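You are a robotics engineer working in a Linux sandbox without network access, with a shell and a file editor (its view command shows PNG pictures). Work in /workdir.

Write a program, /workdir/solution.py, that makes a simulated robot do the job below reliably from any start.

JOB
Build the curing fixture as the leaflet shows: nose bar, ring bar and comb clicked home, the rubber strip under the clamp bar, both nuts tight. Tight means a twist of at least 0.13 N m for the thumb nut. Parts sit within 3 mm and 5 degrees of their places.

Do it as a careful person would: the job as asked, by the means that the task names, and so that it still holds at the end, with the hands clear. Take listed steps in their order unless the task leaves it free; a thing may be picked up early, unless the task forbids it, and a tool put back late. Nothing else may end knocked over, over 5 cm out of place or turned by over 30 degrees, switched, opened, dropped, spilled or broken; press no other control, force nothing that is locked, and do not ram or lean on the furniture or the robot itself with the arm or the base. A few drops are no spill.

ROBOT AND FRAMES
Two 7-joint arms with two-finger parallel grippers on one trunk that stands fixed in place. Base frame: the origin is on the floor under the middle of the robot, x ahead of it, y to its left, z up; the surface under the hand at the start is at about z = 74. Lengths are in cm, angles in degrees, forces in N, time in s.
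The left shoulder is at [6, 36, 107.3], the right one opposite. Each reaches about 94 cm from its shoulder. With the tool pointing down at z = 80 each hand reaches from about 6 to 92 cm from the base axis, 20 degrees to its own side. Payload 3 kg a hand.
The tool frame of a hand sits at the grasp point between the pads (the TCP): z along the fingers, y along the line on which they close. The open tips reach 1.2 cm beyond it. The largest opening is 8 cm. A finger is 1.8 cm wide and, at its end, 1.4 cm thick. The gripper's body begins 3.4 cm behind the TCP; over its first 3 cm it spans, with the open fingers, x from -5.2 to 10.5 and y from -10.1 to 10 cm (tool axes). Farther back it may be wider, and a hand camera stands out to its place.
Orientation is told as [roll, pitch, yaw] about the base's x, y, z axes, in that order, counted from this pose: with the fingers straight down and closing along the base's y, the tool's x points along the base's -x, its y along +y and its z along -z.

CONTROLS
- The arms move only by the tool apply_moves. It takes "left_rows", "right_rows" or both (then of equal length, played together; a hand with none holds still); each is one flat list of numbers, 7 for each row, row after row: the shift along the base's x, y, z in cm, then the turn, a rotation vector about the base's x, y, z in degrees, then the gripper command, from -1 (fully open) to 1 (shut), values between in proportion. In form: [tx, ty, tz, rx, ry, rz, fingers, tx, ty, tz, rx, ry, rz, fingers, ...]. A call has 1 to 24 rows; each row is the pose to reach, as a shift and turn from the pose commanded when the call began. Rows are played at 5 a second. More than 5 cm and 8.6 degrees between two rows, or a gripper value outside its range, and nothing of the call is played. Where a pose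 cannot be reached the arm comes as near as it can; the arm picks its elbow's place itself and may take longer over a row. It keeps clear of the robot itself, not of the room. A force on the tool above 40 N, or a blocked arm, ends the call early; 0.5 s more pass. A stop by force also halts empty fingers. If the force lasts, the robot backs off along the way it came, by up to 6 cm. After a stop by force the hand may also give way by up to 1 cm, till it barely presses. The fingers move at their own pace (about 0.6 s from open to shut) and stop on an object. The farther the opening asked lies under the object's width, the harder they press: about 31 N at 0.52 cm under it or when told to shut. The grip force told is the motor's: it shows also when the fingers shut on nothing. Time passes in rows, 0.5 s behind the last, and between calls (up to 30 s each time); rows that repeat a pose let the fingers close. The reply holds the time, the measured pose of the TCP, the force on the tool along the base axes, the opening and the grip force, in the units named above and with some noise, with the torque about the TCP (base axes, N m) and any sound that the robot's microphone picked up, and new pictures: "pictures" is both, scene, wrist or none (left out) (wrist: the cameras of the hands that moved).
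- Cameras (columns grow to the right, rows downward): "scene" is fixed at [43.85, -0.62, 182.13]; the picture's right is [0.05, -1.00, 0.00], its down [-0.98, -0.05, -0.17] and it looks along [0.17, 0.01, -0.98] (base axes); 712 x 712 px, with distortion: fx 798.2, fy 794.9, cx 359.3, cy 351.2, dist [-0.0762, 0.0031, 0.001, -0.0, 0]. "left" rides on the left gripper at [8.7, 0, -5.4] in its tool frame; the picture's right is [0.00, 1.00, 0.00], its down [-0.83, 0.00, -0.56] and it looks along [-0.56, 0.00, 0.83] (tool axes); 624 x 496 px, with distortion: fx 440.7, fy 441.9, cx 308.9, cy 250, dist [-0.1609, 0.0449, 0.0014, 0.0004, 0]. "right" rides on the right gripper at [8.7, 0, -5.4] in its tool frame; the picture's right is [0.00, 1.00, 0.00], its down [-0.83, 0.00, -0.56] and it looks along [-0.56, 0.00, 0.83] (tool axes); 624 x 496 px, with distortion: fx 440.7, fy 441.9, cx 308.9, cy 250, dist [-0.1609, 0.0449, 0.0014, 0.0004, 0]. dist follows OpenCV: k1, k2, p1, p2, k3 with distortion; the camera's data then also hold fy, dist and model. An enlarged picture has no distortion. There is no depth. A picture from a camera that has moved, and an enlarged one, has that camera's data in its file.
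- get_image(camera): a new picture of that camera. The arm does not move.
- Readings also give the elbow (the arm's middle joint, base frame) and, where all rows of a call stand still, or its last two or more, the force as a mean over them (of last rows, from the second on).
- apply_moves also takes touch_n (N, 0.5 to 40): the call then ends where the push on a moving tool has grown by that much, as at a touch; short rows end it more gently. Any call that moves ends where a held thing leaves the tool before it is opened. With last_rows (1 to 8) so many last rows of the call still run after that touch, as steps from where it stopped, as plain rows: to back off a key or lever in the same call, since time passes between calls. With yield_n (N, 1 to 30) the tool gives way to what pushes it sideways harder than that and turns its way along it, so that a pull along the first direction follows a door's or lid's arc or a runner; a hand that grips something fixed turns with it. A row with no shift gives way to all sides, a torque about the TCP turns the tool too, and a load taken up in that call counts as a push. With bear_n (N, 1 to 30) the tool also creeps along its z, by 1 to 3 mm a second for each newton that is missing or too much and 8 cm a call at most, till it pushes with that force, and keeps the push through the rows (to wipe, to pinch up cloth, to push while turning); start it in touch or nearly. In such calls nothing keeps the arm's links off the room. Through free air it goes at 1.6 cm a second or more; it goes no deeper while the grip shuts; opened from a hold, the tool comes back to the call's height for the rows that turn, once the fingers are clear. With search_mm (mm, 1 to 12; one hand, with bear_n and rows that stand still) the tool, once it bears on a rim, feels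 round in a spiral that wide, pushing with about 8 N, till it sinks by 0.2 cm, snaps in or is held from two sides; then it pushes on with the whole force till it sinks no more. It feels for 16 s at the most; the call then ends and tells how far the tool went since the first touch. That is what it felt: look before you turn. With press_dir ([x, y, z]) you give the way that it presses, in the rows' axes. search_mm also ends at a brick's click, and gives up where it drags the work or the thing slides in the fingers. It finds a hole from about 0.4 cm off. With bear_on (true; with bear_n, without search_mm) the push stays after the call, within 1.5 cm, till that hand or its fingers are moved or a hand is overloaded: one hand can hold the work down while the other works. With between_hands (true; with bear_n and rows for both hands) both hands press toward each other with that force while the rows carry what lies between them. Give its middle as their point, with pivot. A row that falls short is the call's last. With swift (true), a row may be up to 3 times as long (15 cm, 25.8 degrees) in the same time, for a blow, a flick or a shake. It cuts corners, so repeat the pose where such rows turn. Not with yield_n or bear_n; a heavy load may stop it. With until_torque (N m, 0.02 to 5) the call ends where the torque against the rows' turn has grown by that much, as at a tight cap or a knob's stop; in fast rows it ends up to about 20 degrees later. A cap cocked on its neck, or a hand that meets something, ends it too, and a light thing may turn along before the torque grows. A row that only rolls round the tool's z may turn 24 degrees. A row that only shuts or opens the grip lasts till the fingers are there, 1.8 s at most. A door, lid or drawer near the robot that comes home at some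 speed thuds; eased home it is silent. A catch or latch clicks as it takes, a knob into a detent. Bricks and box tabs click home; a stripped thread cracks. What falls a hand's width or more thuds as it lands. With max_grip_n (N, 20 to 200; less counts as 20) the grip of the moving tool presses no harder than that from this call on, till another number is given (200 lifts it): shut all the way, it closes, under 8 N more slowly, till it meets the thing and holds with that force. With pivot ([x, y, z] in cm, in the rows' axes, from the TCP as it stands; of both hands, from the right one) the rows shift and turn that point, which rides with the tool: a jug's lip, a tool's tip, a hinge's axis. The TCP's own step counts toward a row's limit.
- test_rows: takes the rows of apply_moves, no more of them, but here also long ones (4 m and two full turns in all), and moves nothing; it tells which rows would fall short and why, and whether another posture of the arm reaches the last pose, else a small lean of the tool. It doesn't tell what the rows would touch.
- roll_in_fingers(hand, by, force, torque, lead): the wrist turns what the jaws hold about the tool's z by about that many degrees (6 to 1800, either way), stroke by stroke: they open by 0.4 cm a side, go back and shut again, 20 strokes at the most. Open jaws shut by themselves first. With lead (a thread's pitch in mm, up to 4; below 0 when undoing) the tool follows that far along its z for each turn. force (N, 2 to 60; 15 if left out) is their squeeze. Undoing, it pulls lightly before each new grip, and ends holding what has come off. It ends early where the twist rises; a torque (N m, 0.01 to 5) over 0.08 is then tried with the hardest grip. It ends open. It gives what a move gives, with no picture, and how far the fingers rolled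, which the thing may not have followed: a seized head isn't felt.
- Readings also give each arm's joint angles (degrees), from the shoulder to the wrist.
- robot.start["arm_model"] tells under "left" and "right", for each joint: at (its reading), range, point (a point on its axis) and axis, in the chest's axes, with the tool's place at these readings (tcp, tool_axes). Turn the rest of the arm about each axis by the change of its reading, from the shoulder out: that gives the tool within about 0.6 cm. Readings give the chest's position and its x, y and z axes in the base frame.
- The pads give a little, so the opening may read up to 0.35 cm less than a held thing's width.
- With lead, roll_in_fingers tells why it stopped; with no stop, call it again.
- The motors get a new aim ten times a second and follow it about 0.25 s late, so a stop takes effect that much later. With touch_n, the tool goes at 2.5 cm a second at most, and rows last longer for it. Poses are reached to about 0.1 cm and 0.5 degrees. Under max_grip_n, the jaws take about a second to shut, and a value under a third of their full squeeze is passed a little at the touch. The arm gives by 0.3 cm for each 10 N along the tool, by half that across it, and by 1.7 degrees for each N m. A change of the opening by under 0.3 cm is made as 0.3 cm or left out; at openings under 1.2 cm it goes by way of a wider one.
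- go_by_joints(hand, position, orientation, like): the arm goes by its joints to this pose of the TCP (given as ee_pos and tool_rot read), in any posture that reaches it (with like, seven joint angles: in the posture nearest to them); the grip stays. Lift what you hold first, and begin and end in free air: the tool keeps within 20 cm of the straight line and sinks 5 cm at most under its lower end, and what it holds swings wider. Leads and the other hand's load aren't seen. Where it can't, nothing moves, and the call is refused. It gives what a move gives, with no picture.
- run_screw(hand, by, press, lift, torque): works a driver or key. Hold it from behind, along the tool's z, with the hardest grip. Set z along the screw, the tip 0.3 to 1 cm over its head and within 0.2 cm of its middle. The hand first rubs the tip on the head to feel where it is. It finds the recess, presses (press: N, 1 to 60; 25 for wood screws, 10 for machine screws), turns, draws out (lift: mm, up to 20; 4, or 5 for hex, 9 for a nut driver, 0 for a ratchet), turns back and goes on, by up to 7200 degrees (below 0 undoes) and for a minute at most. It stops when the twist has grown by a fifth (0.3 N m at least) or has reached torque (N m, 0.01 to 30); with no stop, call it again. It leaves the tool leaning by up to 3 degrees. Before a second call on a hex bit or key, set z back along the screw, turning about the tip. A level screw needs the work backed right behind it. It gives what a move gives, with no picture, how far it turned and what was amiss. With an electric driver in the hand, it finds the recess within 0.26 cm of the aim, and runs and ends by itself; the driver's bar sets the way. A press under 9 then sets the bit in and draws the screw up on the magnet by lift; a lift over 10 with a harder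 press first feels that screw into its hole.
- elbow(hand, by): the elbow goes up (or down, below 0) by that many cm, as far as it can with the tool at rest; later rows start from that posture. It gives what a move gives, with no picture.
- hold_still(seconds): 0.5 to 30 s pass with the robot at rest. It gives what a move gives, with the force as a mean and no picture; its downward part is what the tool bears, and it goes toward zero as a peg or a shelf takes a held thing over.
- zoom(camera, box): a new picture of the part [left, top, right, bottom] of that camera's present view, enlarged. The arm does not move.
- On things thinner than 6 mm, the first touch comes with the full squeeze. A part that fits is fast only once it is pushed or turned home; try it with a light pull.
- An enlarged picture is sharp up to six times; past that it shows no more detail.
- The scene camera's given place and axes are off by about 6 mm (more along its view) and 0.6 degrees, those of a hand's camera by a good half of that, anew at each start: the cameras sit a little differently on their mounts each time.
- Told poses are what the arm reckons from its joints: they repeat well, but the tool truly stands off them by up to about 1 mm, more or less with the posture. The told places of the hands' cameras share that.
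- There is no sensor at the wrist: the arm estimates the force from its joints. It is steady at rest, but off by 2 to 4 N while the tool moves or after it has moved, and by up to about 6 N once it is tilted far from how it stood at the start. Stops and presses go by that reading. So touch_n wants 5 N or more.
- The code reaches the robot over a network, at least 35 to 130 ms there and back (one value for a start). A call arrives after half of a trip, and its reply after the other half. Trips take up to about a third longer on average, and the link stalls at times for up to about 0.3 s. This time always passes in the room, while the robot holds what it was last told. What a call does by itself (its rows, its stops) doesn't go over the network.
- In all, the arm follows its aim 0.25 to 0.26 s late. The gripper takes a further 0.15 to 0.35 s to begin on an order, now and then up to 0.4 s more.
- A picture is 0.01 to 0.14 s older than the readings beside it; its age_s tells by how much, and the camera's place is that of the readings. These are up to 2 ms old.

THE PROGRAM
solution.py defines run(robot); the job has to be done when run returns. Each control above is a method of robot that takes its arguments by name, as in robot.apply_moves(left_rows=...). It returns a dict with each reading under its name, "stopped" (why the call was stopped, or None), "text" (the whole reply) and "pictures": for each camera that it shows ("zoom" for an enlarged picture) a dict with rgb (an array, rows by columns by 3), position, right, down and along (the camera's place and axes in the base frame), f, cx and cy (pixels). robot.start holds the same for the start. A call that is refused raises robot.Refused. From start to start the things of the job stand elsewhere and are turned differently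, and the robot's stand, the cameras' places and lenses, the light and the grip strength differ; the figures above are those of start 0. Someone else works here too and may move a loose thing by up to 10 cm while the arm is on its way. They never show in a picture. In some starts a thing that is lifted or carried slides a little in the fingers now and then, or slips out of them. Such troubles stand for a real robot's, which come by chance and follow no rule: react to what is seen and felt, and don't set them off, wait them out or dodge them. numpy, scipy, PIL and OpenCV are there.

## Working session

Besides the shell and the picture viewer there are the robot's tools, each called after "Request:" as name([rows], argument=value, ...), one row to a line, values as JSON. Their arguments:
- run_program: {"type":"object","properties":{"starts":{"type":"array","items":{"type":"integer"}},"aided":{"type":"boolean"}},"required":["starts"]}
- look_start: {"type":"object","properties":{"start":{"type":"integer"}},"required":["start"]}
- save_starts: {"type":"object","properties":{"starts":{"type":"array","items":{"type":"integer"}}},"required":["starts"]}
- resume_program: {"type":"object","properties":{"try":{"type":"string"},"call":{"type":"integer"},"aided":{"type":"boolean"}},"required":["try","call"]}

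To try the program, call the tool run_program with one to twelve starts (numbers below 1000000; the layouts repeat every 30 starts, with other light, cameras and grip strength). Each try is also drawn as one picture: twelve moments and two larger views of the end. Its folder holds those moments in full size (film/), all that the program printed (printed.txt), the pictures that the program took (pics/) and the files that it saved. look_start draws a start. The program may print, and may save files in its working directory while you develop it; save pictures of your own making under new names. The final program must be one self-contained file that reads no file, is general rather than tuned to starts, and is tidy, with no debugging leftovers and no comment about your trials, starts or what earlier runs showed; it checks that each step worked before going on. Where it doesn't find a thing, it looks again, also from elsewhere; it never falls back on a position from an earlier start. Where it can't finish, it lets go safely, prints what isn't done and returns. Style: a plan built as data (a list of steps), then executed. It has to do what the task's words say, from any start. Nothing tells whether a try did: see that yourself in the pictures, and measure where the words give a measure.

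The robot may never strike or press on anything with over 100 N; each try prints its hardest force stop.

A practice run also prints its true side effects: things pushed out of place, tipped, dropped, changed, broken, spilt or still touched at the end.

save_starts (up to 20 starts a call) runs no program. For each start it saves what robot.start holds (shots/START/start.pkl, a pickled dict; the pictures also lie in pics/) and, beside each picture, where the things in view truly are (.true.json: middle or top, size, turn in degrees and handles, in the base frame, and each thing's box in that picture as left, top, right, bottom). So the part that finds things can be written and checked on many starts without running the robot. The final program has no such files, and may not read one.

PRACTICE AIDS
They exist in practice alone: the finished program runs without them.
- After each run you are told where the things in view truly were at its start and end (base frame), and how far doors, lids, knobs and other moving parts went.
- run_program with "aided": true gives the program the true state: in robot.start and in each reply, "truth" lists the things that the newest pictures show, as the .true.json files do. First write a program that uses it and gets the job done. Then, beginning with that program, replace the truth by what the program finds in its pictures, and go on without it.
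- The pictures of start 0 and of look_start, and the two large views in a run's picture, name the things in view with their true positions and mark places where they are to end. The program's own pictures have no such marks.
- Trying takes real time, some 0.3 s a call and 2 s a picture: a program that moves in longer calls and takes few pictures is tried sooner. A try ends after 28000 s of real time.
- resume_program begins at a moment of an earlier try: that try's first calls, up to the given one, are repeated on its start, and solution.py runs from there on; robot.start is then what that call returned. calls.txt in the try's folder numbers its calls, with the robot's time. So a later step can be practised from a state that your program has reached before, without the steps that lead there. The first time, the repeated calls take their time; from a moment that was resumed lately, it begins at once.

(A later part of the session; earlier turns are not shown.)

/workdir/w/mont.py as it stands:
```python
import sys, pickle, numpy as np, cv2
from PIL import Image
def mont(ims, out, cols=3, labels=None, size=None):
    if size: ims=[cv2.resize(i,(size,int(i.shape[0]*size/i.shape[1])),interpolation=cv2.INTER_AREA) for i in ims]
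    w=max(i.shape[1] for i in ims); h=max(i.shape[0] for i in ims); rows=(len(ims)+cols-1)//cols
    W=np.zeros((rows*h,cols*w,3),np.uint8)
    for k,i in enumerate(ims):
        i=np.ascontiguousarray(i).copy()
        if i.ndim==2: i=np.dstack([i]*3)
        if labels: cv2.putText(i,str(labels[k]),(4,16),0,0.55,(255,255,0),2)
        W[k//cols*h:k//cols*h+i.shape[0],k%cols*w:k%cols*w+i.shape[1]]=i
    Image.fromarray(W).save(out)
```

```bash
cd /workdir; cut -c1-900 $(ls -d runs/* | tail -1)/printed.txt
```

```text
big 2.4 [-0.06  0.04 -0.05] [0.  0.  0.2] [0.9, 1.4, -0.2] None
still 3.4 [-0.06  0.01 -0.02] [ 0.05  -0.087  0.1  ] [1.0, 1.6, 0.1] None
still 4.5 [-0.06  0.01 -0.03] [ 0.05  -0.087  0.1  ] [1.0, 1.5, 0.1] None
still 5.6 [-0.06  0.01 -0.03] [ 0.05  -0.087  0.1  ] [1.0, 1.5, 0.2] None
[0.02, 0, 0] 6.4 [-0.08  0.01 -0.03] [ 0.05  -0.087  0.1  ] [1.0, 1.5, 0.2] None
[0.02, 0, 0] 7.2 [ 0.01 -0.01 -0.04] [ 0.05  -0.087  0.1  ] [0.7, 1.9, -0.3] None
[0.05, 0, 0] 7.9 [-0.05  0.   -0.04] [ 0.05  -0.087  0.1  ] [0.6, 2.0, -0.2] None
[-0.05, 0, 0] 8.7 [-0.    0.   -0.04] [ 0.05  -0.087  0.1  ] [0.7, 1.9, -0.3] None
[-0.05, 0, 0] 9.5 [-0.04  0.02 -0.06] [ 0.05  -0.087  0.1  ] [1.0, 2.5, -0.5] None
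[0, 0.05, 0] 10.3 [-0.03 -0.03 -0.06] [ 0.05  -0.087  0.1  ] [1.0, 2.5, -0.5] None
[0, 0.05, 0] 11.1 [-0.    0.01 -0.06] [ 0.05  -0.087  0.1  ] [0.7, 2.1, -0.7] None
[0, -0.1, 0] 11.8 [-0.02  0.03 -0.04] [ 0.05  -0.087  0.1  ] [0.6, 2.3, -0.6] None
[0, 0, -0.5] 12.6 [-0.01  0.04  0.03] [ 0.05  -0.087  0.1  ] [0.4, 2.7, 0.6] None
[0, 0, -0.5] 13.4 [-0.01 -0.    0.01] [ 0.05  -0.087  0.1  ] [1.0, 2.3, 0.9] None
[0, 0, -0.5] 14.2 [-0.01  0.01 -0.02] [ 0.05  -0.087  0.1  ] [0.6, 1.7, 1.3] None
[0, 0, 1.5] 15.0 [-0.04  0.01 -0.07] [ 0.05  -0.087  0.1  ] [1.3, 1.4, -1.9] None
[0, 0, -1.5] 15.8 [-0.01 -0.   -0.02] [ 0.05  -0.087 -0.   ] [1.0, 1.4, 1.2] None
[0, 0, 1.5] 16.6 [-0.06 -0.    0.02] [ 0.05  -0.087  0.1  ] [1.0, 1.5, -1.4] None
yaw0.2 17.4 [-0.04 -0.    0.02] [ 0.05  -0.086 -0.1  ] [0.9, 1.7, -1.2] None
yaw0.2 18.2 [-0.04 -0.    0.02] [ 0.051 -0.086  0.2  ] [0.8, 1.4, -1.3] None
yaw0.5 18.9 [-0.04  0.01  0.02] [ 0.052 -0.086  0.2  ] [1.1, 1.1, -1.2] None
yaw-0.2 19.7 [-0.04 -0.    0.02] [ 0.051 -0.086 -0.1  ] [1.5, 1.2, -1.4] None
yaw-0.2 20.5 [-0.04 -0.    0.02] [ 0.051 -0.086  0.1  ] [1.6, 1.3, -1.4] None
yaw-0.5 21.3 [-0.04 -0.    0.02] [ 0.05  -0.087  0.1  ] [1.7, 1.5, -1.1] None
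yaw2 22.1 [-0.04  0.02  0.03] [ 0.053 -0.085  0.1  ] [1.2, 1.4, -1.1] None
yaw-2 22.9 [-0.04 -0.    0.01] [ 0.05  -0.087  0.2  ] [1.2, 1.7, -0.9] None
still 24.5 [-0.04  0.01  0.02] [ 0.05  -0.086  0.3  ] [1.3, 1.7, -0.9] None
big 27.1 [ 0.02 -0.03 -0.01] [ 0.053  0.217 -0.3  ] [-0.6, 1.9, 0.3] None
still 28.2 [-0.02  0.   -0.01] [ 0.205  0.089 -0.1  ] [-0.5, 2.1, 0.3] None
still 29.2 [-0.02  0.   -0.02] [ 0.205  0.089 -0.1  ] [-0.6, 2.2, 0.3] None
down 30.2 [-0.02  0.02 -0.06] [ 0.205  0.089 -0.1  ] [-0.8, 1.8, 1.4] None
down 32.4 [-0.03  0.02  0.  ] [ 0.205  0.089 -0.   ] [-0.6, 1.8, 2.1] None
{'stopped': None, 'text': 'right hand would fall short: row 2, 3, 4 (row 2: joint 7 at its end (1 is at the shoulder); short by 2.3 cm and 23.0 degrees; no clear posture reaches the last pose from here)', 'right hand would fall short': 'row 2, 3, 4 (row 2: joint 7 at its end (1 is at the shoulder); short by 2.3 cm and 23.0 degrees; no clear posture reaches the last pose from here)', 'truth': [{'name': 'fixture plate', 'centre': [50.5, -3.4, 76.6], 'size': [11.0, 12.4, 5.2], 'yaw': -170.0, 'tilt': 0, 'foot_top_z': [74.0, 79.1]}, {'name': 'rubber strip', 'centre': [55.1, 11.7, 74.4], 'size': [10.4, 1.6, 0.8], 'yaw': -110.0, 'tilt': 0, 'foot_top_z': [74.0, 74.8]}, {'name': 'clamp bar', 'centre': [62.2, 30.1, 74.4], 'size': [10.4, 1.6, 0.8], 'yaw': -60.0, 'tilt': 0, 'foot_top_z': [74.0, 74.8]}, {'name': 'slotted nose bar', 'centre': [40.4, -17.4, 74.4], 'size': [9.3, 2.0, 0.9], 'yaw': 145.0,
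{'stopped': None, 'text': 'every row is in reach', 'every row is in reach': '', 'truth': [{'name': 'fixture plate', 'centre': [50.5, -3.4, 76.6], 'size': [11.0, 12.4, 5.2], 'yaw': -170.0, 'tilt': 0, 'foot_top_z': [74.0, 79.1]}, {'name': 'rubber strip', 'centre': [55.1, 11.7, 74.4], 'size': [10.4, 1.6, 0.8], 'yaw': -110.0, 'tilt': 0, 'foot_top_z': [74.0, 74.8]}, {'name': 'clamp bar', 'centre': [62.2, 30.1, 74.4], 'size': [10.4, 1.6, 0.8], 'yaw': -60.0, 'tilt': 0, 'foot_top_z': [74.0, 74.8]}, {'name': 'slotted nose bar', 'centre': [40.4, -17.4, 74.4], 'size': [9.3, 2.0, 0.9], 'yaw': 145.0, 'tilt': 0, 'foot_top_z': [74.0, 74.9]}, {'name': 'brass ring bar', 'centre': [66.8, 21.8, 74.4], 'size': [8.0, 1.2, 0.9], 'yaw': -177.0, 'tilt': 0, 'foot_top_z': [74.0, 74.9]}, {'name': 'cord comb', 'centre': [57.5, -23.4, 74.5], 'size': [8.6, 1.1, 1.8], 'yaw': -135.0, 'tilt': 90, 'foot_top_z': [74.0, 75
{'stopped': None, 'text': 'taken', 'taken': '', 'truth': [{'name': 'fixture plate', 'centre': [50.5, -3.4, 76.6], 'size': [11.0, 12.4, 5.2], 'yaw': -170.0, 'tilt': 0, 'foot_top_z': [74.0, 79.1]}, {'name': 'rubber strip', 'centre': [55.1, 11.7, 74.4], 'size': [10.4, 1.6, 0.8], 'yaw': -110.0, 'tilt': 0, 'foot_top_z': [74.0, 74.8]}, {'name': 'clamp bar', 'centre': [62.2, 30.1, 74.4], 'size': [10.4, 1.6, 0.8], 'yaw': -60.0, 'tilt': 0, 'foot_top_z': [74.0, 74.8]}, {'name': 'slotted nose bar', 'centre': [40.4, -17.4, 74.4], 'size': [9.3, 2.0, 0.9], 'yaw': 145.0, 'tilt': 0, 'foot_top_z': [74.0, 74.9]}, {'name': 'brass ring bar', 'centre': [66.8, 21.8, 74.4], 'size': [8.0, 1.2, 0.9], 'yaw': -177.0, 'tilt': 0, 'foot_top_z': [74.0, 74.9]}, {'name': 'cord comb', 'centre': [57.5, -23.4, 74.5], 'size': [8.6, 1.1, 1.8], 'yaw': -135.0, 'tilt': 90, 'foot_top_z': [74.0, 75.1]}, {'name': 'thumb nut', 'cen
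{'stopped': None, 'text': '0.88 times; it has an f, cx and cy of its own', '0.88 times; it has an f, cx and cy of its own': '', 'truth': [{'name': 'fixture plate', 'centre': [50.5, -3.4, 76.6], 'size': [11.0, 12.4, 5.2], 'yaw': -170.0, 'tilt': 0, 'foot_top_z': [74.0, 79.1]}, {'name': 'rubber strip', 'centre': [55.1, 11.7, 74.4], 'size': [10.4, 1.6, 0.8], 'yaw': -110.0, 'tilt': 0, 'foot_top_z': [74.0, 74.8]}, {'name': 'clamp bar', 'centre': [62.2, 30.1, 74.4], 'size': [10.4, 1.6, 0.8], 'yaw': -60.0, 'tilt': 0, 'foot_top_z': [74.0, 74.8]}, {'name': 'slotted nose bar', 'centre': [40.4, -17.4, 74.4], 'size': [9.3, 2.0, 0.9], 'yaw': 145.0, 'tilt': 0, 'foot_top_z': [74.0, 74.9]}, {'name': 'brass ring bar', 'centre': [66.8, 21.8, 74.4], 'size': [8.0, 1.2, 0.9], 'yaw': -177.0, 'tilt': 0, 'foot_top_z': [74.0, 74.9]}, {'name': 'cord comb', 'centre': [57.5, -23.4, 74.5], 'size': [8.6, 1.1, 1.8], 'y
{'position': array([63.33, 10.5 , 85.38]), 'right': array([0.644, 0.765, 0.002]), 'down': array([ 0.633, -0.534,  0.56 ]), 'along': array([ 0.43 , -0.359, -0.828]), 'f': 528.2, 'cx': 323.5, 'cy': 184.8, 'age_s': 0.022, 'rgb': (497, 624, 3)}
['stopped', 'text', 'time', 'left_ee_pos', 'left_tool_rot', 'left_force', 'left_mean force', 'left_wrist_torque', 'left_width', 'left_grasp_force', 'left_joint angles', 'left_elbow', 'right_ee_pos', 'right_tool_rot', 'right_force', 'right_mean force', 'right_wrist_torque', 'right_width', 'right_grasp_force', 'right_joint angles', 'right_elbow', 'chest position', 'chest axes', 'truth', 'pictures']
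```

```bash
mkdir -p /workdir/src; cd /workdir; cat > src/a_geom.py <<'EOF'
import itertools
import re
from dataclasses import dataclass, field

import cv2
import numpy as np
from scipy import ndimage
from scipy.spatial.transform import Rotation

# ---------------------------------------------------------------- poses (4 x 4, cm, degrees)


def shift(x=0.0, y=0.0, z=0.0):
    pose = np.eye(4)
    pose[:3, 3] = x, y, z
    return pose


def turn(x=0.0, y=0.0, z=0.0):
    """The pose that turns by this rotation vector."""
    pose = np.eye(4)
    pose[:3, :3] = cv2.Rodrigues(np.radians([x, y, z]).astype(float))[0]
    return pose


def nudge(six):
    """The pose made of a shift (first three numbers) and a rotation vector (last three)."""
    return shift(*six[:3]) @ turn(*six[3:])


def inverse(pose):
    back = np.eye(4)
    back[:3, :3] = pose[:3, :3].T
    back[:3, 3] = -pose[:3, :3].T @ pose[:3, 3]
    return back


def carry(pose, points):
    return np.asarray(points, float) @ pose[:3, :3].T + pose[:3, 3]


def rotation_vector(pose):
    return Rotation.from_matrix(pose[:3, :3]).as_rotvec(degrees=True)


def difference(a, b):
    """Distance and angle between two poses."""
    return np.linalg.norm(a[:3, 3] - b[:3, 3]), np.linalg.norm(rotation_vector(inverse(a) @ b))


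def heading(pose):
    """Direction of the pose's x axis seen from above."""
    return np.degrees(np.arctan2(pose[1, 0], pose[0, 0]))


def unit(vectors):
    vectors = np.asarray(vectors, float)
    return vectors / np.maximum(np.linalg.norm(vectors, axis=-1, keepdims=True), 1e-9)


def wrap(angle, period=360.0):
    return (angle + period / 2) % period - period / 2


DOWN = turn(y=180)      # the tool with its fingers straight down and closing along y
EOF
cat > src/c_vision.py <<'EOF'
# ---------------------------------------------------------------- pictures and edge fitting


class View:
    """A picture with its camera; `mount` corrects the told place of the camera."""

    def __init__(self, picture, mount=np.eye(4)):
        self.rgb = np.asarray(picture["rgb"])
        self.told = shift(*picture["position"])
        axes = np.array([picture["right"], picture["down"], picture["along"]], float).T
        self.told[:3, :3] = Rotation.from_matrix(axes).as_matrix()
        self.pose = self.told @ mount
        self.focal = np.array([picture["f"], picture.get("fy", picture["f"])], float)
        self.centre = np.array([picture["cx"], picture["cy"]], float)
        self.dist = np.array(picture.get("dist", np.zeros(5)), float)
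        self.size = np.array(self.rgb.shape[1::-1])
        self._smooth = {}

    def pixels(self, local):
        """Pixels of points given in the camera's frame."""
        depth = np.maximum(local[..., 2], 1e-3)
        x, y = local[..., 0] / depth, local[..., 1] / depth
        if self.dist.any():
            k1, k2, p1, p2, k3 = self.dist
            r2 = np.minimum(x * x + y * y, 1.5)
            gain = 1 + r2 * (k1 + r2 * (k2 + r2 * k3))
            x, y = (x * gain + 2 * p1 * x * y + p2 * (r2 + 2 * x * x),
                    y * gain + p1 * (r2 + 2 * y * y) + 2 * p2 * x * y)
        return np.stack([x, y], -1) * self.focal + self.centre

    def project(self, points):
        return self.pixels(carry(inverse(self.pose), points))

    def inside(self, pixels, margin=0):
        return np.all((pixels >= margin) & (pixels <= self.size - 1 - margin), axis=-1)

    def smooth(self, blur):
        """Log brightness and two colour ratios: a shadow changes little but the first."""
        blur = round(max(blur, 0.8) * 4) / 4
        if blur not in self._smooth:
            r, g, b = np.moveaxis(np.log(cv2.GaussianBlur(self.rgb.astype(np.float32), (0, 0), blur) + 30), -1, 0)
            self._smooth[blur] = np.dstack([(r + g + b) / 3, 2.5 * (r - g), 1.2 * (b - (r + g) / 2)])
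        return self._smooth[blur]


def sample(image, pixels):
    flat = pixels.reshape(-1, 2).astype(np.float32)
    count = len(flat)
    flat = np.vstack([flat, np.zeros((-count % 1024, 2), np.float32)]).reshape(-1, 1024, 2)
    values = cv2.remap(image, flat, None, cv2.INTER_LINEAR, borderMode=cv2.BORDER_REPLICATE)
    return values.reshape(-1, *image.shape[2:])[:count].reshape(*pixels.shape[:-1], *image.shape[2:])


def hidden(eye, points, solids):
    """Which points the solids, each (pose, half size), hide from the eye."""
    result = np.zeros(len(points), bool)
    for pose, half in solids:
        back = inverse(pose)
        start = carry(back, eye)
        way = carry(back, points) - start
        way[np.abs(way) < 1e-9] = 1e-9
        a, b = (-half - start) / way, (half - start) / way
        near, far = np.minimum(a, b).max(1), np.maximum(a, b).min(1)
        result |= (near < far) & (near < 1) & (far > 0)
    return result


def visible_edges(view, shape, pose, blockers=()):
    """Edge points that the view should show: (points, tangents, index), in the shape's frame."""
    eye = carry(inverse(pose), view.pose[:3, 3])
    points = shape.points + shape.radii[:, None] * unit(np.cross(shape.tangents, eye - shape.points))
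    keep = view.inside(view.project(carry(pose, points)), 4) & (carry(inverse(view.pose) @ pose, points)[:, 2] > 1)
    keep &= np.abs(np.sum(unit(points - eye) * shape.tangents, 1)) < 0.96
    keep &= ~hidden(eye, points, shape.placed_solids(np.eye(4), -0.03))
    keep &= ~hidden(view.pose[:3, 3], carry(pose, points), blockers)
    return points[keep], shape.tangents[keep], np.flatnonzero(keep)


def edge_normals(view, local, local_tangents):
    pixels = view.pixels(local)
    along = unit(view.pixels(local + 0.01 * local_tangents) - pixels)
    return pixels, np.stack([-along[..., 1], along[..., 0]], -1)


@dataclass
class Matches:
    """Edge points of a shape and the picture's edges that were found beside them."""
    view: View
    points: np.ndarray
    index: np.ndarray
    normals: np.ndarray
    targets: np.ndarray
    found: np.ndarray
    scale: np.ndarray       # pixels a cm

    def misses(self, pose, camera=None):
        """How far, in cm, each point lies from its edge."""
        local = carry(inverse(self.view.pose if camera is None else camera) @ pose, self.points)
        return (np.sum(self.view.pixels(local) * self.normals, 1) - self.targets) / self.scale


def match_edges(view, shape, pose, reach, blockers=()):
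    """Looks across each visible edge point, up to `reach` cm, for the picture's edge."""
    points, tangents, index = visible_edges(view, shape, pose, blockers)
    if not len(points):
        return None
    to_camera = inverse(view.pose) @ pose
    local = carry(to_camera, points)
    pixels, normals = edge_normals(view, local, tangents @ to_camera[:3, :3].T)
    scale = view.focal[0] / local[:, 2]
    blur = max(1.0, 0.015 * np.median(scale))
    span = np.maximum(reach * scale, 2.0)
    steps = np.arange(-np.ceil(span.max()) - 2, np.ceil(span.max()) + 3)
    along = normals[:, ::-1] * [1, -1]
    lines = pixels[:, None] + steps[:, None] * normals[:, None]
    profile = sum(sample(view.smooth(blur), lines + k * blur * along[:, None]) for k in (-2, -1, 0, 1, 2)) / 5
    slope = np.linalg.norm(profile[:, 2:] - profile[:, :-2], axis=2) * blur
    left, mid, right = slope[:, :-2], slope[:, 1:-1], slope[:, 2:]
    offset = steps[2:-2] + 0.5 * (left - right) / np.minimum(left - 2 * mid + right, -1e-9)
    peak = (mid >= left) & (mid > right) & (mid > 0.045) & (np.abs(steps[2:-2]) <= span[:, None])
    worth = np.where(peak, np.sqrt(mid) * np.exp(-np.minimum((offset / span[:, None]) ** 2, 9)), 0)
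    best = worth.argmax(1)
    rows = np.arange(len(points))
    found = worth[rows, best] > 0
    targets = np.sum(pixels * normals, 1) + np.where(found, offset[rows, best], 0)
    return Matches(view, points, index, normals, targets, found, scale)


def adjust(match, misses, spread, start=None, reaches=(0.25, 0.15, 0.08, 0.05)):
    """Robust least squares over parameters whose prior spread is given (0 keeps one fixed).

    match(x, reach) gives a list of Matches; misses(x, matches) their misses in cm.
    """
    spread = np.asarray(spread, float)
    free = np.flatnonzero(spread)
    x = np.zeros(len(spread)) if start is None else np.array(start, float)
    for reach in reaches:
        matches = match(x, reach)
        found = np.concatenate([m.found for m in matches] + [np.zeros(0, bool)])
        if found.sum() < 8:
            break
        for _ in range(4):
            miss = misses(x, matches)
            slopes = np.stack([(misses(x + 1e-3 * np.eye(len(x))[i], matches) - miss) / 1e-3 for i in free], 1)
            weight = found / (1 + (miss / (0.3 * reach)) ** 2) ** 2 / 0.04 ** 2
            normal = slopes.T @ (slopes * weight[:, None]) + np.diag(spread[free] ** -2.0)
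            x[free] -= np.linalg.solve(normal, slopes.T @ (weight * miss) + x[free] / spread[free] ** 2)
    return x


def fit_pose(views, shape, pose, spread, blockers=(), reaches=(0.25, 0.15, 0.08, 0.05)):
    """Moves the shape, about its own axes, onto the edges in the views."""
    def match(x, reach):
        return [m for v in views if (m := match_edges(v, shape, pose @ nudge(x), reach, blockers))]

    def misses(x, matches):
        moved = pose @ nudge(x)
        return np.concatenate([m.misses(moved) for m in matches])

    return pose @ nudge(adjust(match, misses, spread, reaches=reaches))


def support(views, shape, pose, blockers=(), within=0.045):
    """The share of the visible edge points that lie on an edge of the pictures, and their number."""
    hits = [m.found & (np.abs(m.misses(pose)) < np.maximum(within, 1 / m.scale))
            for v in views if (m := match_edges(v, shape, pose, within, blockers))]
    hits = np.concatenate(hits + [np.zeros(0, bool)])
    return (hits.mean() if len(hits) else 0.0), len(hits)


def search_pose(view, shape, pose, nudges, grain, blockers=()):
    """Of the nudged poses, the one whose edges meet the most contrast within about `grain` cm."""
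    points, tangents, _ = visible_edges(view, shape, pose, blockers)
    if len(points) < 8:
        return pose
    every = max(1, len(points) // 160)
    points, tangents = points[::every], tangents[::every]
    to_camera = inverse(view.pose) @ pose
    blur = max(1.0, 0.6 * grain * view.focal[0] / np.median(carry(to_camera, points)[:, 2]))
    image = view.smooth(blur)
    nudges = np.asarray(nudges, float)
    scores = []
    for batch in np.array_split(nudges, 1 + len(nudges) // 1000):
        axes = to_camera[:3, :3] @ Rotation.from_rotvec(batch[:, 3:], degrees=True).as_matrix()
        local = points @ axes.transpose(0, 2, 1) + carry(to_camera, batch[:, :3])[:, None]
        pixels, normals = edge_normals(view, local, tangents @ axes.transpose(0, 2, 1))
        step = np.linalg.norm(sample(image, pixels + blur * normals) - sample(image, pixels - blur * normals), axis=2)
        scores.append(np.mean(step / (step + 0.2) * view.inside(pixels), 1))
    return pose @ nudge(nudges[np.concatenate(scores).argmax()])


def grid(x=(0, 1), y=(0, 1), z=(0, 1), roll=(0, 1), pitch=(0, 1), yaw=(0, 1)):
    """All nudges within each (range, step)."""
    axes = [np.arange(-round(span / step), round(span / step) + 1) * step for span, step in (x, y, z, roll, pitch, yaw)]
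    return np.array(list(itertools.product(*axes)))
EOF
cat > w/shape0.py <<'EOF'
class Shape:
    """Edge points to look for in pictures, and boxes that hide what lies behind them."""

    def __init__(self):
        self.points, self.tangents = np.zeros((0, 3)), np.zeros((0, 3))
        self.radii = np.zeros(0)        # not 0 on a rod, whose edge lies this far to the side
        self.solids = []

    def add(self, points, tangents, radius=0.0):
        self.points = np.vstack([self.points, points])
        self.tangents = np.vstack([self.tangents, unit(np.broadcast_to(tangents, np.shape(points)))])
        self.radii = np.r_[self.radii, np.full(len(points), radius)]

    def line(self, a, b, radius=0.0, n=None):
        a, b = np.array(a, float), np.array(b, float)
        count = n or max(2, round(np.linalg.norm(b - a) / 0.2))
        self.add(a + np.outer((np.arange(count) + 0.5) / count, b - a), b - a, radius)

    def circle(self, x, y, z, radius, count=20):
        angle = np.linspace(0, 2 * np.pi, count, endpoint=False)
        c, s = np.cos(angle), np.sin(angle)
        self.add(np.c_[x + radius * c, y + radius * s, z + 0 * c], np.c_[-s, c, 0 * c])

    def rod(self, x, y, low, high, radius, n=None):
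        for side in (-radius, radius):
            self.line((x, y, low), (x, y, high), side, n)

    def solid(self, low, high):
        self.solids.append((shift(*np.add(low, high) / 2), np.subtract(high, low) / 2))

    def placed_solids(self, pose, grow=0.0):
        return [(pose @ place, half + grow) for place, half in self.solids]
EOF
cat > w/geo1.py <<'EOF'
import sys; sys.path.insert(0,'w')
from mont import *
for f in ('src/a_geom.py','src/c_vision.py','w/shape0.py'): exec(open(f).read())
np.set_printoptions(precision=3,suppress=True,linewidth=150)
L={p['tag']:p for p in pickle.load(open('runs/004_start1/log.pkl','rb'))}
G0=dict(nx=4.0,ny=4.8,rx=2.7,ry=1.62,pr=.25,pz=.7,ptr=.14,sx=4.2,sy=-4.67,sz=2.38,sr=.25,str=.15,px=4.62,py0=-2.25,py1=-.51,rim=.6,rw=.2,kx=5.45,jx=4.87,jy=1.18,y0=-6.0,y1=6.1,th=.7,lx0=4.3,ly0=-4.8,lx1=3.9,ly1=4.9,lr=.45,ky=0.0)
K=list(G0)
def plate(G):
    s=Shape(); g=type('g',(),G)
    for z in (0,-g.th):
        for q in (-1,1):
            s.line((q*g.kx,g.y0+.5,z),(q*g.kx,g.ky-.1,z),n=25); s.line((q*g.kx,g.ky,z),(q*g.jx,g.jy,z),n=6); s.line((q*g.jx,g.jy+.1,z),(q*g.jx,g.y1-.5,z),n=22)
        s.line((-5,g.y0,z),(5,g.y0,z),n=45); s.line((-4.4,g.y1,z),(4.4,g.y1,z),n=42)
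    for q in (-1,1):
        for x,y in ((g.nx,g.ny),(g.rx,g.ry)):
            s.rod(q*x,y,.08,.5,g.pr,5); s.circle(q*x,y,g.pz,g.ptr,10)
        s.rod(q*g.sx,g.sy,.1,2.1,g.sr,14); s.circle(q*g.sx,g.sy,g.sz,g.str,10)
        s.rod(q*g.lx0,g.ly0,-2.6,-.8,g.lr,10); s.rod(q*g.lx1,g.ly1,-2.6,-.8,g.lr,10)
    for z,i in ((g.rim,0),(0,0),(g.rim,g.rw)):
        for q in (-1,1): s.line((q*(g.px-i),g.py0+i,z),(q*(g.px-i),g.py1-i,z),n=8)
        for y in (g.py0+i,g.py1-i): s.line((-g.px+i,y,z),(g.px-i,y,z),n=40)
    s.solid((-g.kx,g.y0,-g.th),(g.kx,0,0)); s.solid((-g.jx,g.y0,-g.th),(g.jx,g.y1,0)); s.solid((-g.px,g.py0,-.1),(g.px,g.py1,g.rim))
    return s
def overlay(v,s,pose,blockers=(),scale=2,within=0.045):
    im=cv2.resize(v.rgb,None,fx=scale,fy=scale,interpolation=cv2.INTER_CUBIC)
    m=match_edges(v,s,pose,within,blockers)
    if m:
        u=v.project(carry(pose,m.points)); ok=m.found&(np.abs(m.misses(pose))<np.maximum(within,1/m.scale))
        for a,o in zip(u,ok): cv2.circle(im,tuple(int(round(((k+.5)*scale-.5)*16)) for k in a),22,(0,255,255) if o else (255,0,0),-1,cv2.LINE_AA,4)
    return im
if __name__=='__main__':
    V=[View(L[t]) for t in ('plate_topz','plate_az','plate_bz','plate_cz','plate_dz','plate_ez')]
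    P0=shift(50.503,-3.452,76.708)@turn(z=-170.624); M0=np.array([.293,-.369,-.155,.016,-.332,.024])
    n=len(K)
    def unpack(x):
        return plate({k:G0[k]+x[12+i] for i,k in enumerate(K)}),P0@nudge(x[:6]),nudge(M0+x[6:12])
    def cam(x,i,M): return V[i].told@M@nudge(x[12+n+6*i:18+n+6*i])
    def match(x,reach):
        s,P,M=unpack(x); out=[]
        for i,v in enumerate(V): v.pose=cam(x,i,M); out.append(match_edges(v,s,P,reach))
        return out
    def misses(x,ms):
        s,P,M=unpack(x); out=[]
        for i,m in enumerate(ms):
            c=cam(x,i,M); eye=carry(inverse(P),c[:3,3])
            m.points=(s.points+s.radii[:,None]*unit(np.cross(s.tangents,eye-s.points)))[m.index]
            out.append(m.misses(P,c))
        return np.concatenate(out)
    sp=np.r_[1,1,1,0,0,1,1,1,1,1,1,1,[0 if k=='py0' else .5 for k in K],[.02,.02,.02,.03,.03,.03]*6]
    x=adjust(match,misses,sp,reaches=(.3,.2,.12,.08,.05,.05))
    s,P,M=unpack(x); print(P[:3,3],heading(P),M0+x[6:12]); print({k:round(float(G0[k]+x[12+i]),3) for i,k in enumerate(K)}); print(x[12+n:].reshape(-1,6))
    match(x,.05); print([support([v],s,P) for v in V])
    mont([overlay(v,s,P) for v in (V[0],V[1],V[3],V[4])],'w/a.png',2,size=1000)
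EOF
time python3 w/geo1.py
```

```text
[50.498 -3.436 76.711] -170.67076926364413 [ 0.31  -0.28  -0.228  0.238 -0.329  0.006]
{'nx': 4.004, 'ny': 4.839, 'rx': 2.704, 'ry': 1.635, 'pr': 0.251, 'pz': 0.742, 'ptr': 0.159, 'sx': 4.204, 'sy': -4.672, 'sz': 2.443, 'sr': 0.256, 'str': 0.15, 'px': 4.631, 'py0': -2.25, 'py1': -0.482, 'rim': 0.625, 'rw': 0.323, 'kx': 5.487, 'jx': 4.889, 'jy': 1.243, 'y0': -6.153, 'y1': 6.22, 'th': 0.719, 'lx0': 4.376, 'ly0': -5.044, 'lx1': 4.082, 'ly1': 4.946, 'lr': 0.449, 'ky': 0.027}
[[ 0.003 -0.002  0.007  0.002  0.001  0.003]
 [ 0.002 -0.001 -0.004 -0.001  0.    -0.004]
 [-0.001 -0.001 -0.002 -0.004  0.002  0.01 ]
 [-0.004  0.015 -0.011 -0.022 -0.006  0.004]
 [ 0.002 -0.013  0.01   0.027  0.004 -0.005]
 [-0.002  0.004  0.    -0.002 -0.001 -0.008]]
[(np.float64(0.9661654135338346), 532), (np.float64(0.9195046439628483), 646), (np.float64(0.8481012658227848), 632), (np.float64(0.9061538461538462), 650), (np.float64(0.9364599092284418), 661), (np.float64(0.8285714285714286), 630)]
real	0m13.982s
user	0m14.700s
sys	0m1.940s
```

View /workdir/w/a.png

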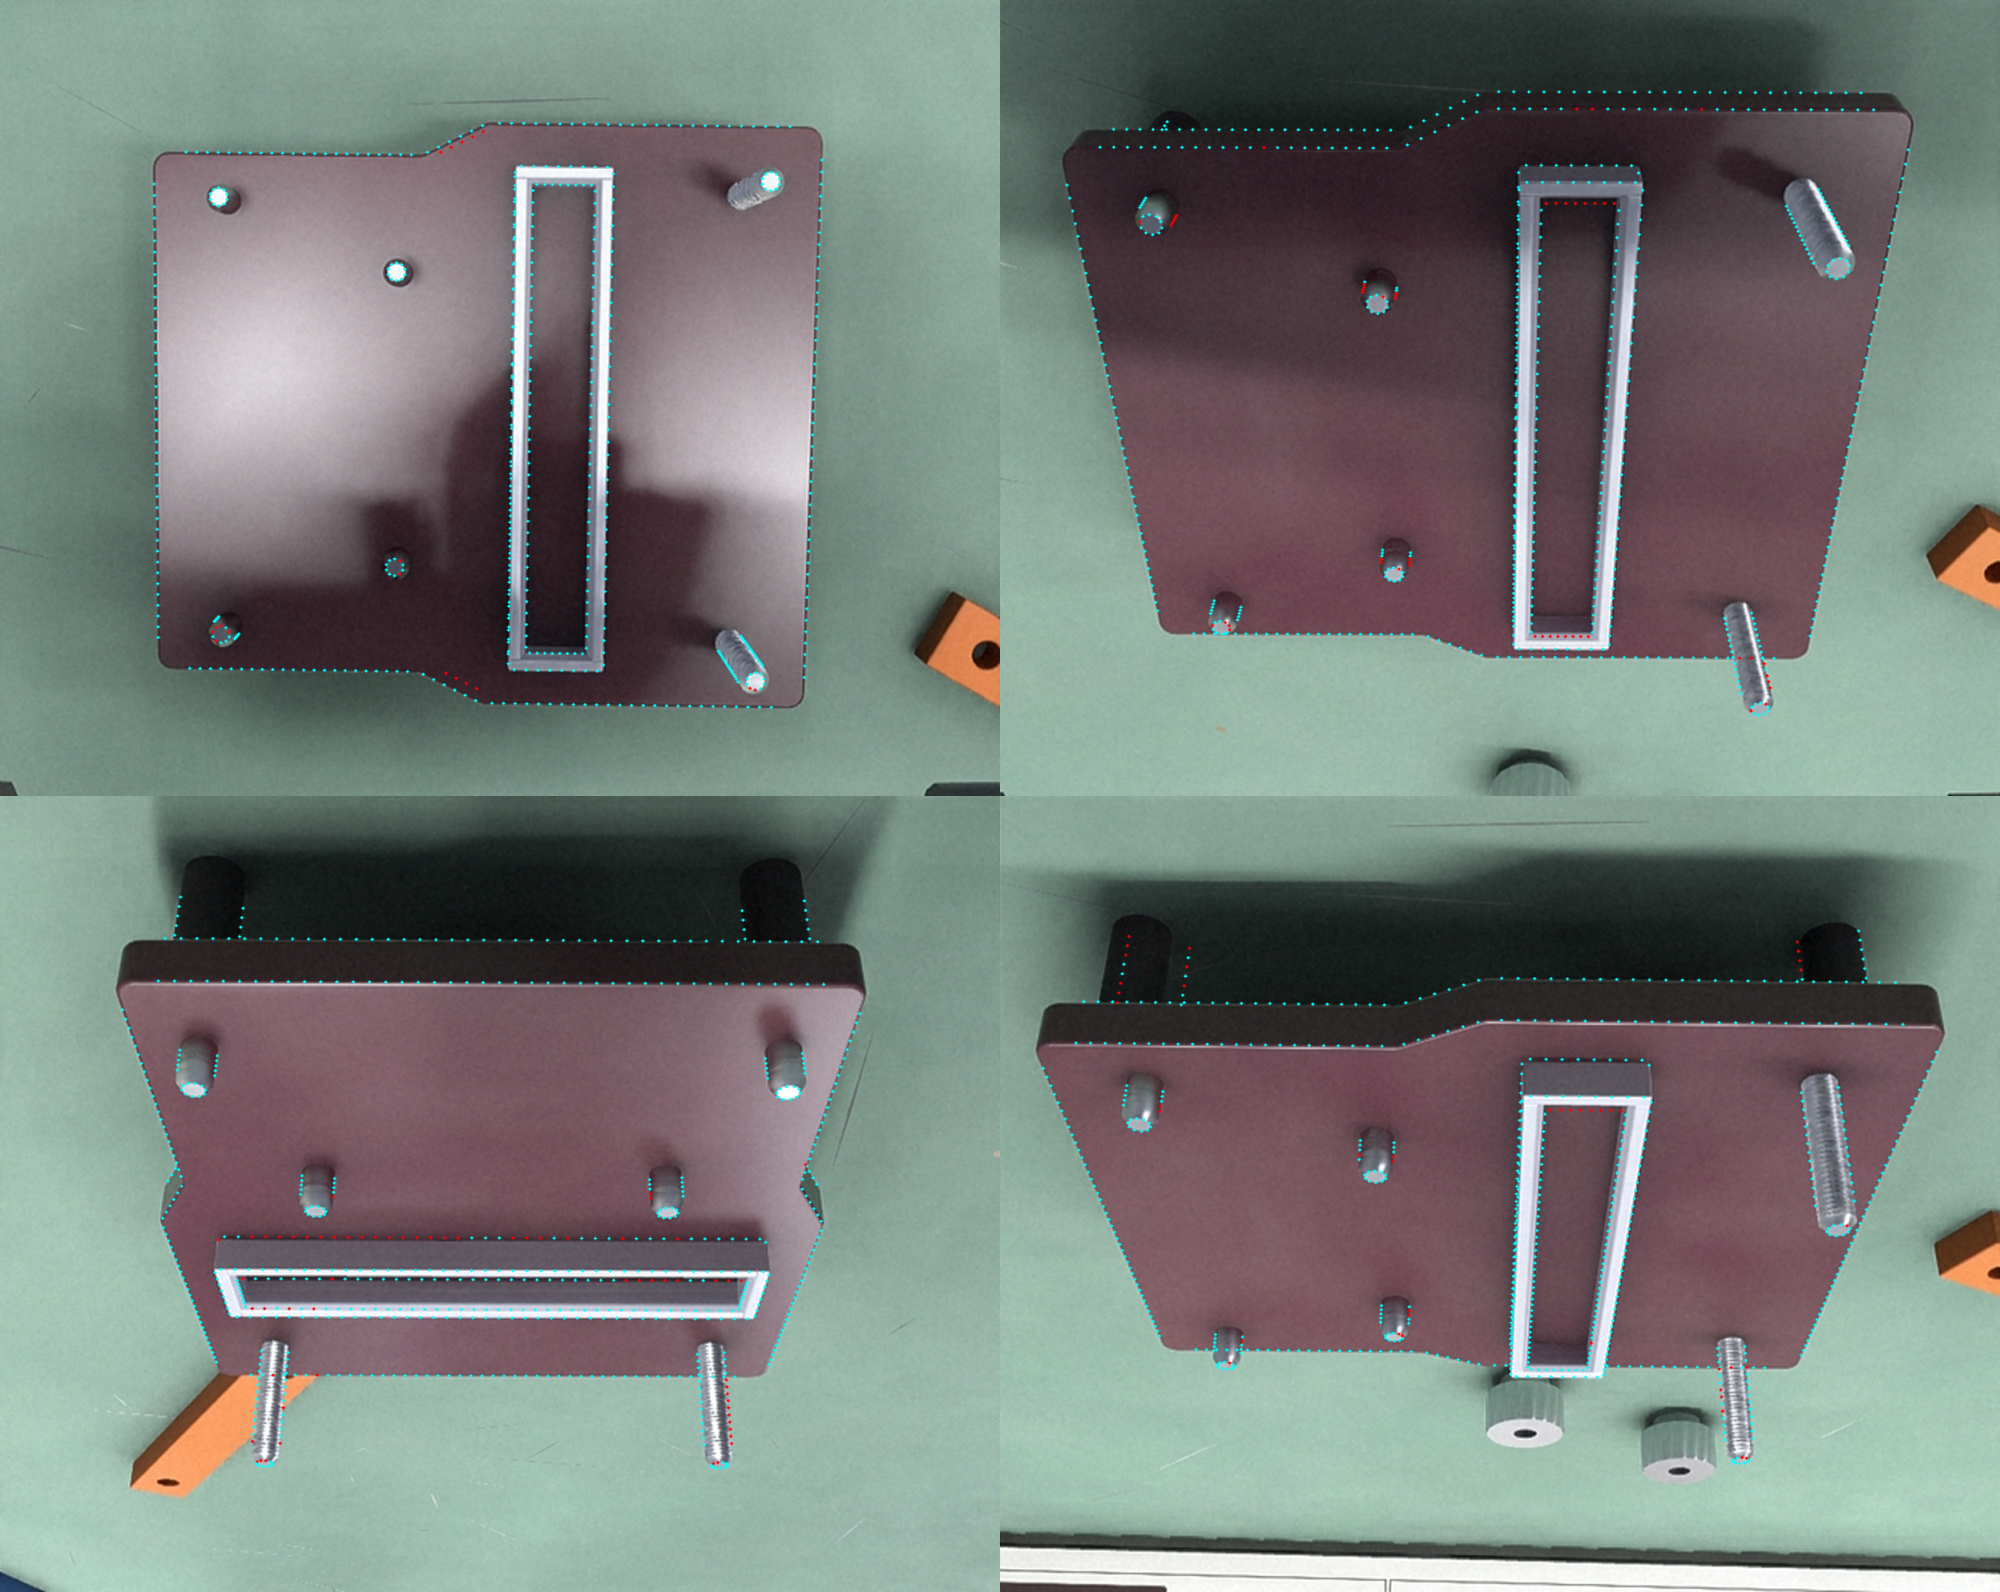

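```bash
cd /workdir; cat > w/geo2.py <<'EOF'
import sys; sys.path.insert(0,'w')
exec(open('w/geo1.py').read().split("if __name__")[0])
def bar(G):
    s=Shape(); g=type('g',(),G)
    for z in (g.h/2,-g.h/2):
        for q in (-1,1):
            s.line((-g.l,q*g.w,z),(g.l,q*g.w,z),n=40); s.line((q*g.l,-g.w,z),(q*g.l,g.w,z),n=10)
    for q in (-1,1): s.circle(q*g.hx,0,g.h/2,g.hr,20)
    s.solid((-g.l,-g.w,-g.h/2),(g.l,g.w,g.h/2)); return s
def comb(G):
    s=Shape(); g=type('g',(),G)
    for y in (-g.w,g.w):
        s.line((-g.l,y,-.9),(g.l,y,-.9),n=40)
        for q in (-1,1): s.line((q*g.l,y,-.8),(q*g.l,y,g.b),n=8)
        for i in range(-8,9):
            for q in (-1,1): s.line((i*g.p+q*g.t,y,g.b+.05),(i*g.p+q*g.t,y,g.top-.1),n=2)
            s.line((i*g.p-.04,y,g.top),(i*g.p+.04,y,g.top),n=1)
            if i<8: s.line(((i+.4)*g.p,y,g.b),((i+.6)*g.p,y,g.b),n=1)
    s.solid((-g.l,-g.w,-.9),(g.l,g.w,.9)); return s
def nut(G):
    s=Shape(); g=type('g',(),G)
    s.circle(0,0,.7,g.r,40); s.circle(0,0,.7,g.hr,24); s.rod(0,0,-.6,.6,g.R,8); return s
ims=[]
for tag,fn,G0,P0,cal in (('nose',bar,dict(l=4.65,w=1,h=.9,hx=4,hr=.3),shift(40.4,-17.4,74.45)@turn(z=145),1),
  ('ring',bar,dict(l=4,w=.6,h=.9,hx=2.7,hr=.3),shift(66.8,21.8,74.45)@turn(z=-177),0),
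  ('rub',bar,dict(l=5.2,w=.8,h=.8,hx=4.2,hr=.3),shift(55.1,11.7,74.4)@turn(z=-110),0),
  ('clamp',bar,dict(l=5.2,w=.8,h=.8,hx=4.2,hr=.3),shift(62.2,30.1,74.4)@turn(z=-60),0),
  ('comb',comb,dict(l=4.3,w=.55,b=.4,p=.525,t=.1,top=.9),shift(57.5,-23.4,74.55)@turn(z=-135)@turn(x=-90),1),
  ('nut',nut,dict(r=.9,hr=.28,R=.93),shift(64.2,4.0,74.7),1)):
    K=list(G0); M=nudge([.31,-.28,-.228,.238,-.329,.006]) if cal else np.eye(4)
    V=[View(L[tag+k],M) for k in ('_topz','_oblz')]
    PP=[search_pose(v,fn(G0),P0,grid(x=(.6,.06),y=(.6,.06),z=(.6,.1)) if not cal else grid(x=(.2,.05),y=(.2,.05),z=(.2,.05)),.05) for v in V]
    def unpack(x): return fn({k:G0[k]+x[12+i] for i,k in enumerate(K)}),[PP[i]@nudge(x[6*i:6*i+6]) for i in range(2)]
    def match(x,reach):
        s,P=unpack(x); return [match_edges(v,s,p,reach) for v,p in zip(V,P)]
    def misses(x,ms):
        s,P=unpack(x); out=[]
        for m,p in zip(ms,P):
            eye=carry(inverse(p),m.view.pose[:3,3])
            m.points=(s.points+s.radii[:,None]*unit(np.cross(s.tangents,eye-s.points)))[m.index]
            out.append(m.misses(p))
        return np.concatenate(out)
    sp=np.r_[[1,1,1,.2,.2,1] if tag!='comb' else [1,1,1,.2,1,.2],[1,1,1,.2,.2,1] if tag!='comb' else [1,1,1,.2,1,.2],[0 if k in('hx','r') or (k=='l' and tag=='comb') else .2 for k in K]]
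    x=adjust(match,misses,sp,reaches=(.15,.1,.08,.05,.05)); s,P=unpack(x)
    print(tag,{k:round(float(G0[k]+x[12+i]),3) for i,k in enumerate(K)},[p[:3,3] for p in P],[round(heading(p),2) for p in P])
    ims+=[overlay(v,s,p) for v,p in zip(V,P)]
mont([i[250:] for i in ims],'w/a.png',3,size=660)
EOF
time python3 w/geo2.py
```

```text
nose {'l': 4.638, 'w': 0.988, 'h': 0.853, 'hx': 4.0, 'hr': 0.276} [array([ 40.364, -17.436,  74.479]), array([ 40.389, -17.448,  74.475])] [np.float64(144.85), np.float64(144.96)]
ring {'l': 4.02, 'w': 0.603, 'h': 0.859, 'hx': 2.7, 'hr': 0.298} [array([66.999, 21.817, 73.422]), array([67.042, 21.131, 73.669])] [np.float64(-176.84), np.float64(-176.74)]
rub {'l': 5.189, 'w': 0.806, 'h': 0.728, 'hx': 4.2, 'hr': 0.289} [array([55.252, 11.947, 73.519]), array([55.768, 11.708, 73.802])] [np.float64(-109.34), np.float64(-109.37)]
clamp {'l': 5.18, 'w': 0.79, 'h': 0.737, 'hx': 4.2, 'hr': 0.301} [array([62.163, 30.437, 73.516]), array([62.67 , 30.743, 73.808])] [np.float64(-59.76), np.float64(-59.83)]
comb {'l': 4.3, 'w': 0.529, 'b': 0.4, 'p': 0.525, 't': 0.1, 'top': 0.853} [array([ 57.492, -23.488,  74.554]), array([ 57.457, -23.43 ,  74.583])] [np.float64(-135.07), np.float64(-135.13)]
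nut {'r': 0.9, 'hr': 0.27, 'R': 0.936} [array([64.16 ,  3.967, 75.059]), array([64.001,  4.107, 74.968])] [np.float64(-0.0), np.float64(-0.0)]
real	0m26.577s
user	0m14.388s
sys	0m12.370s
```

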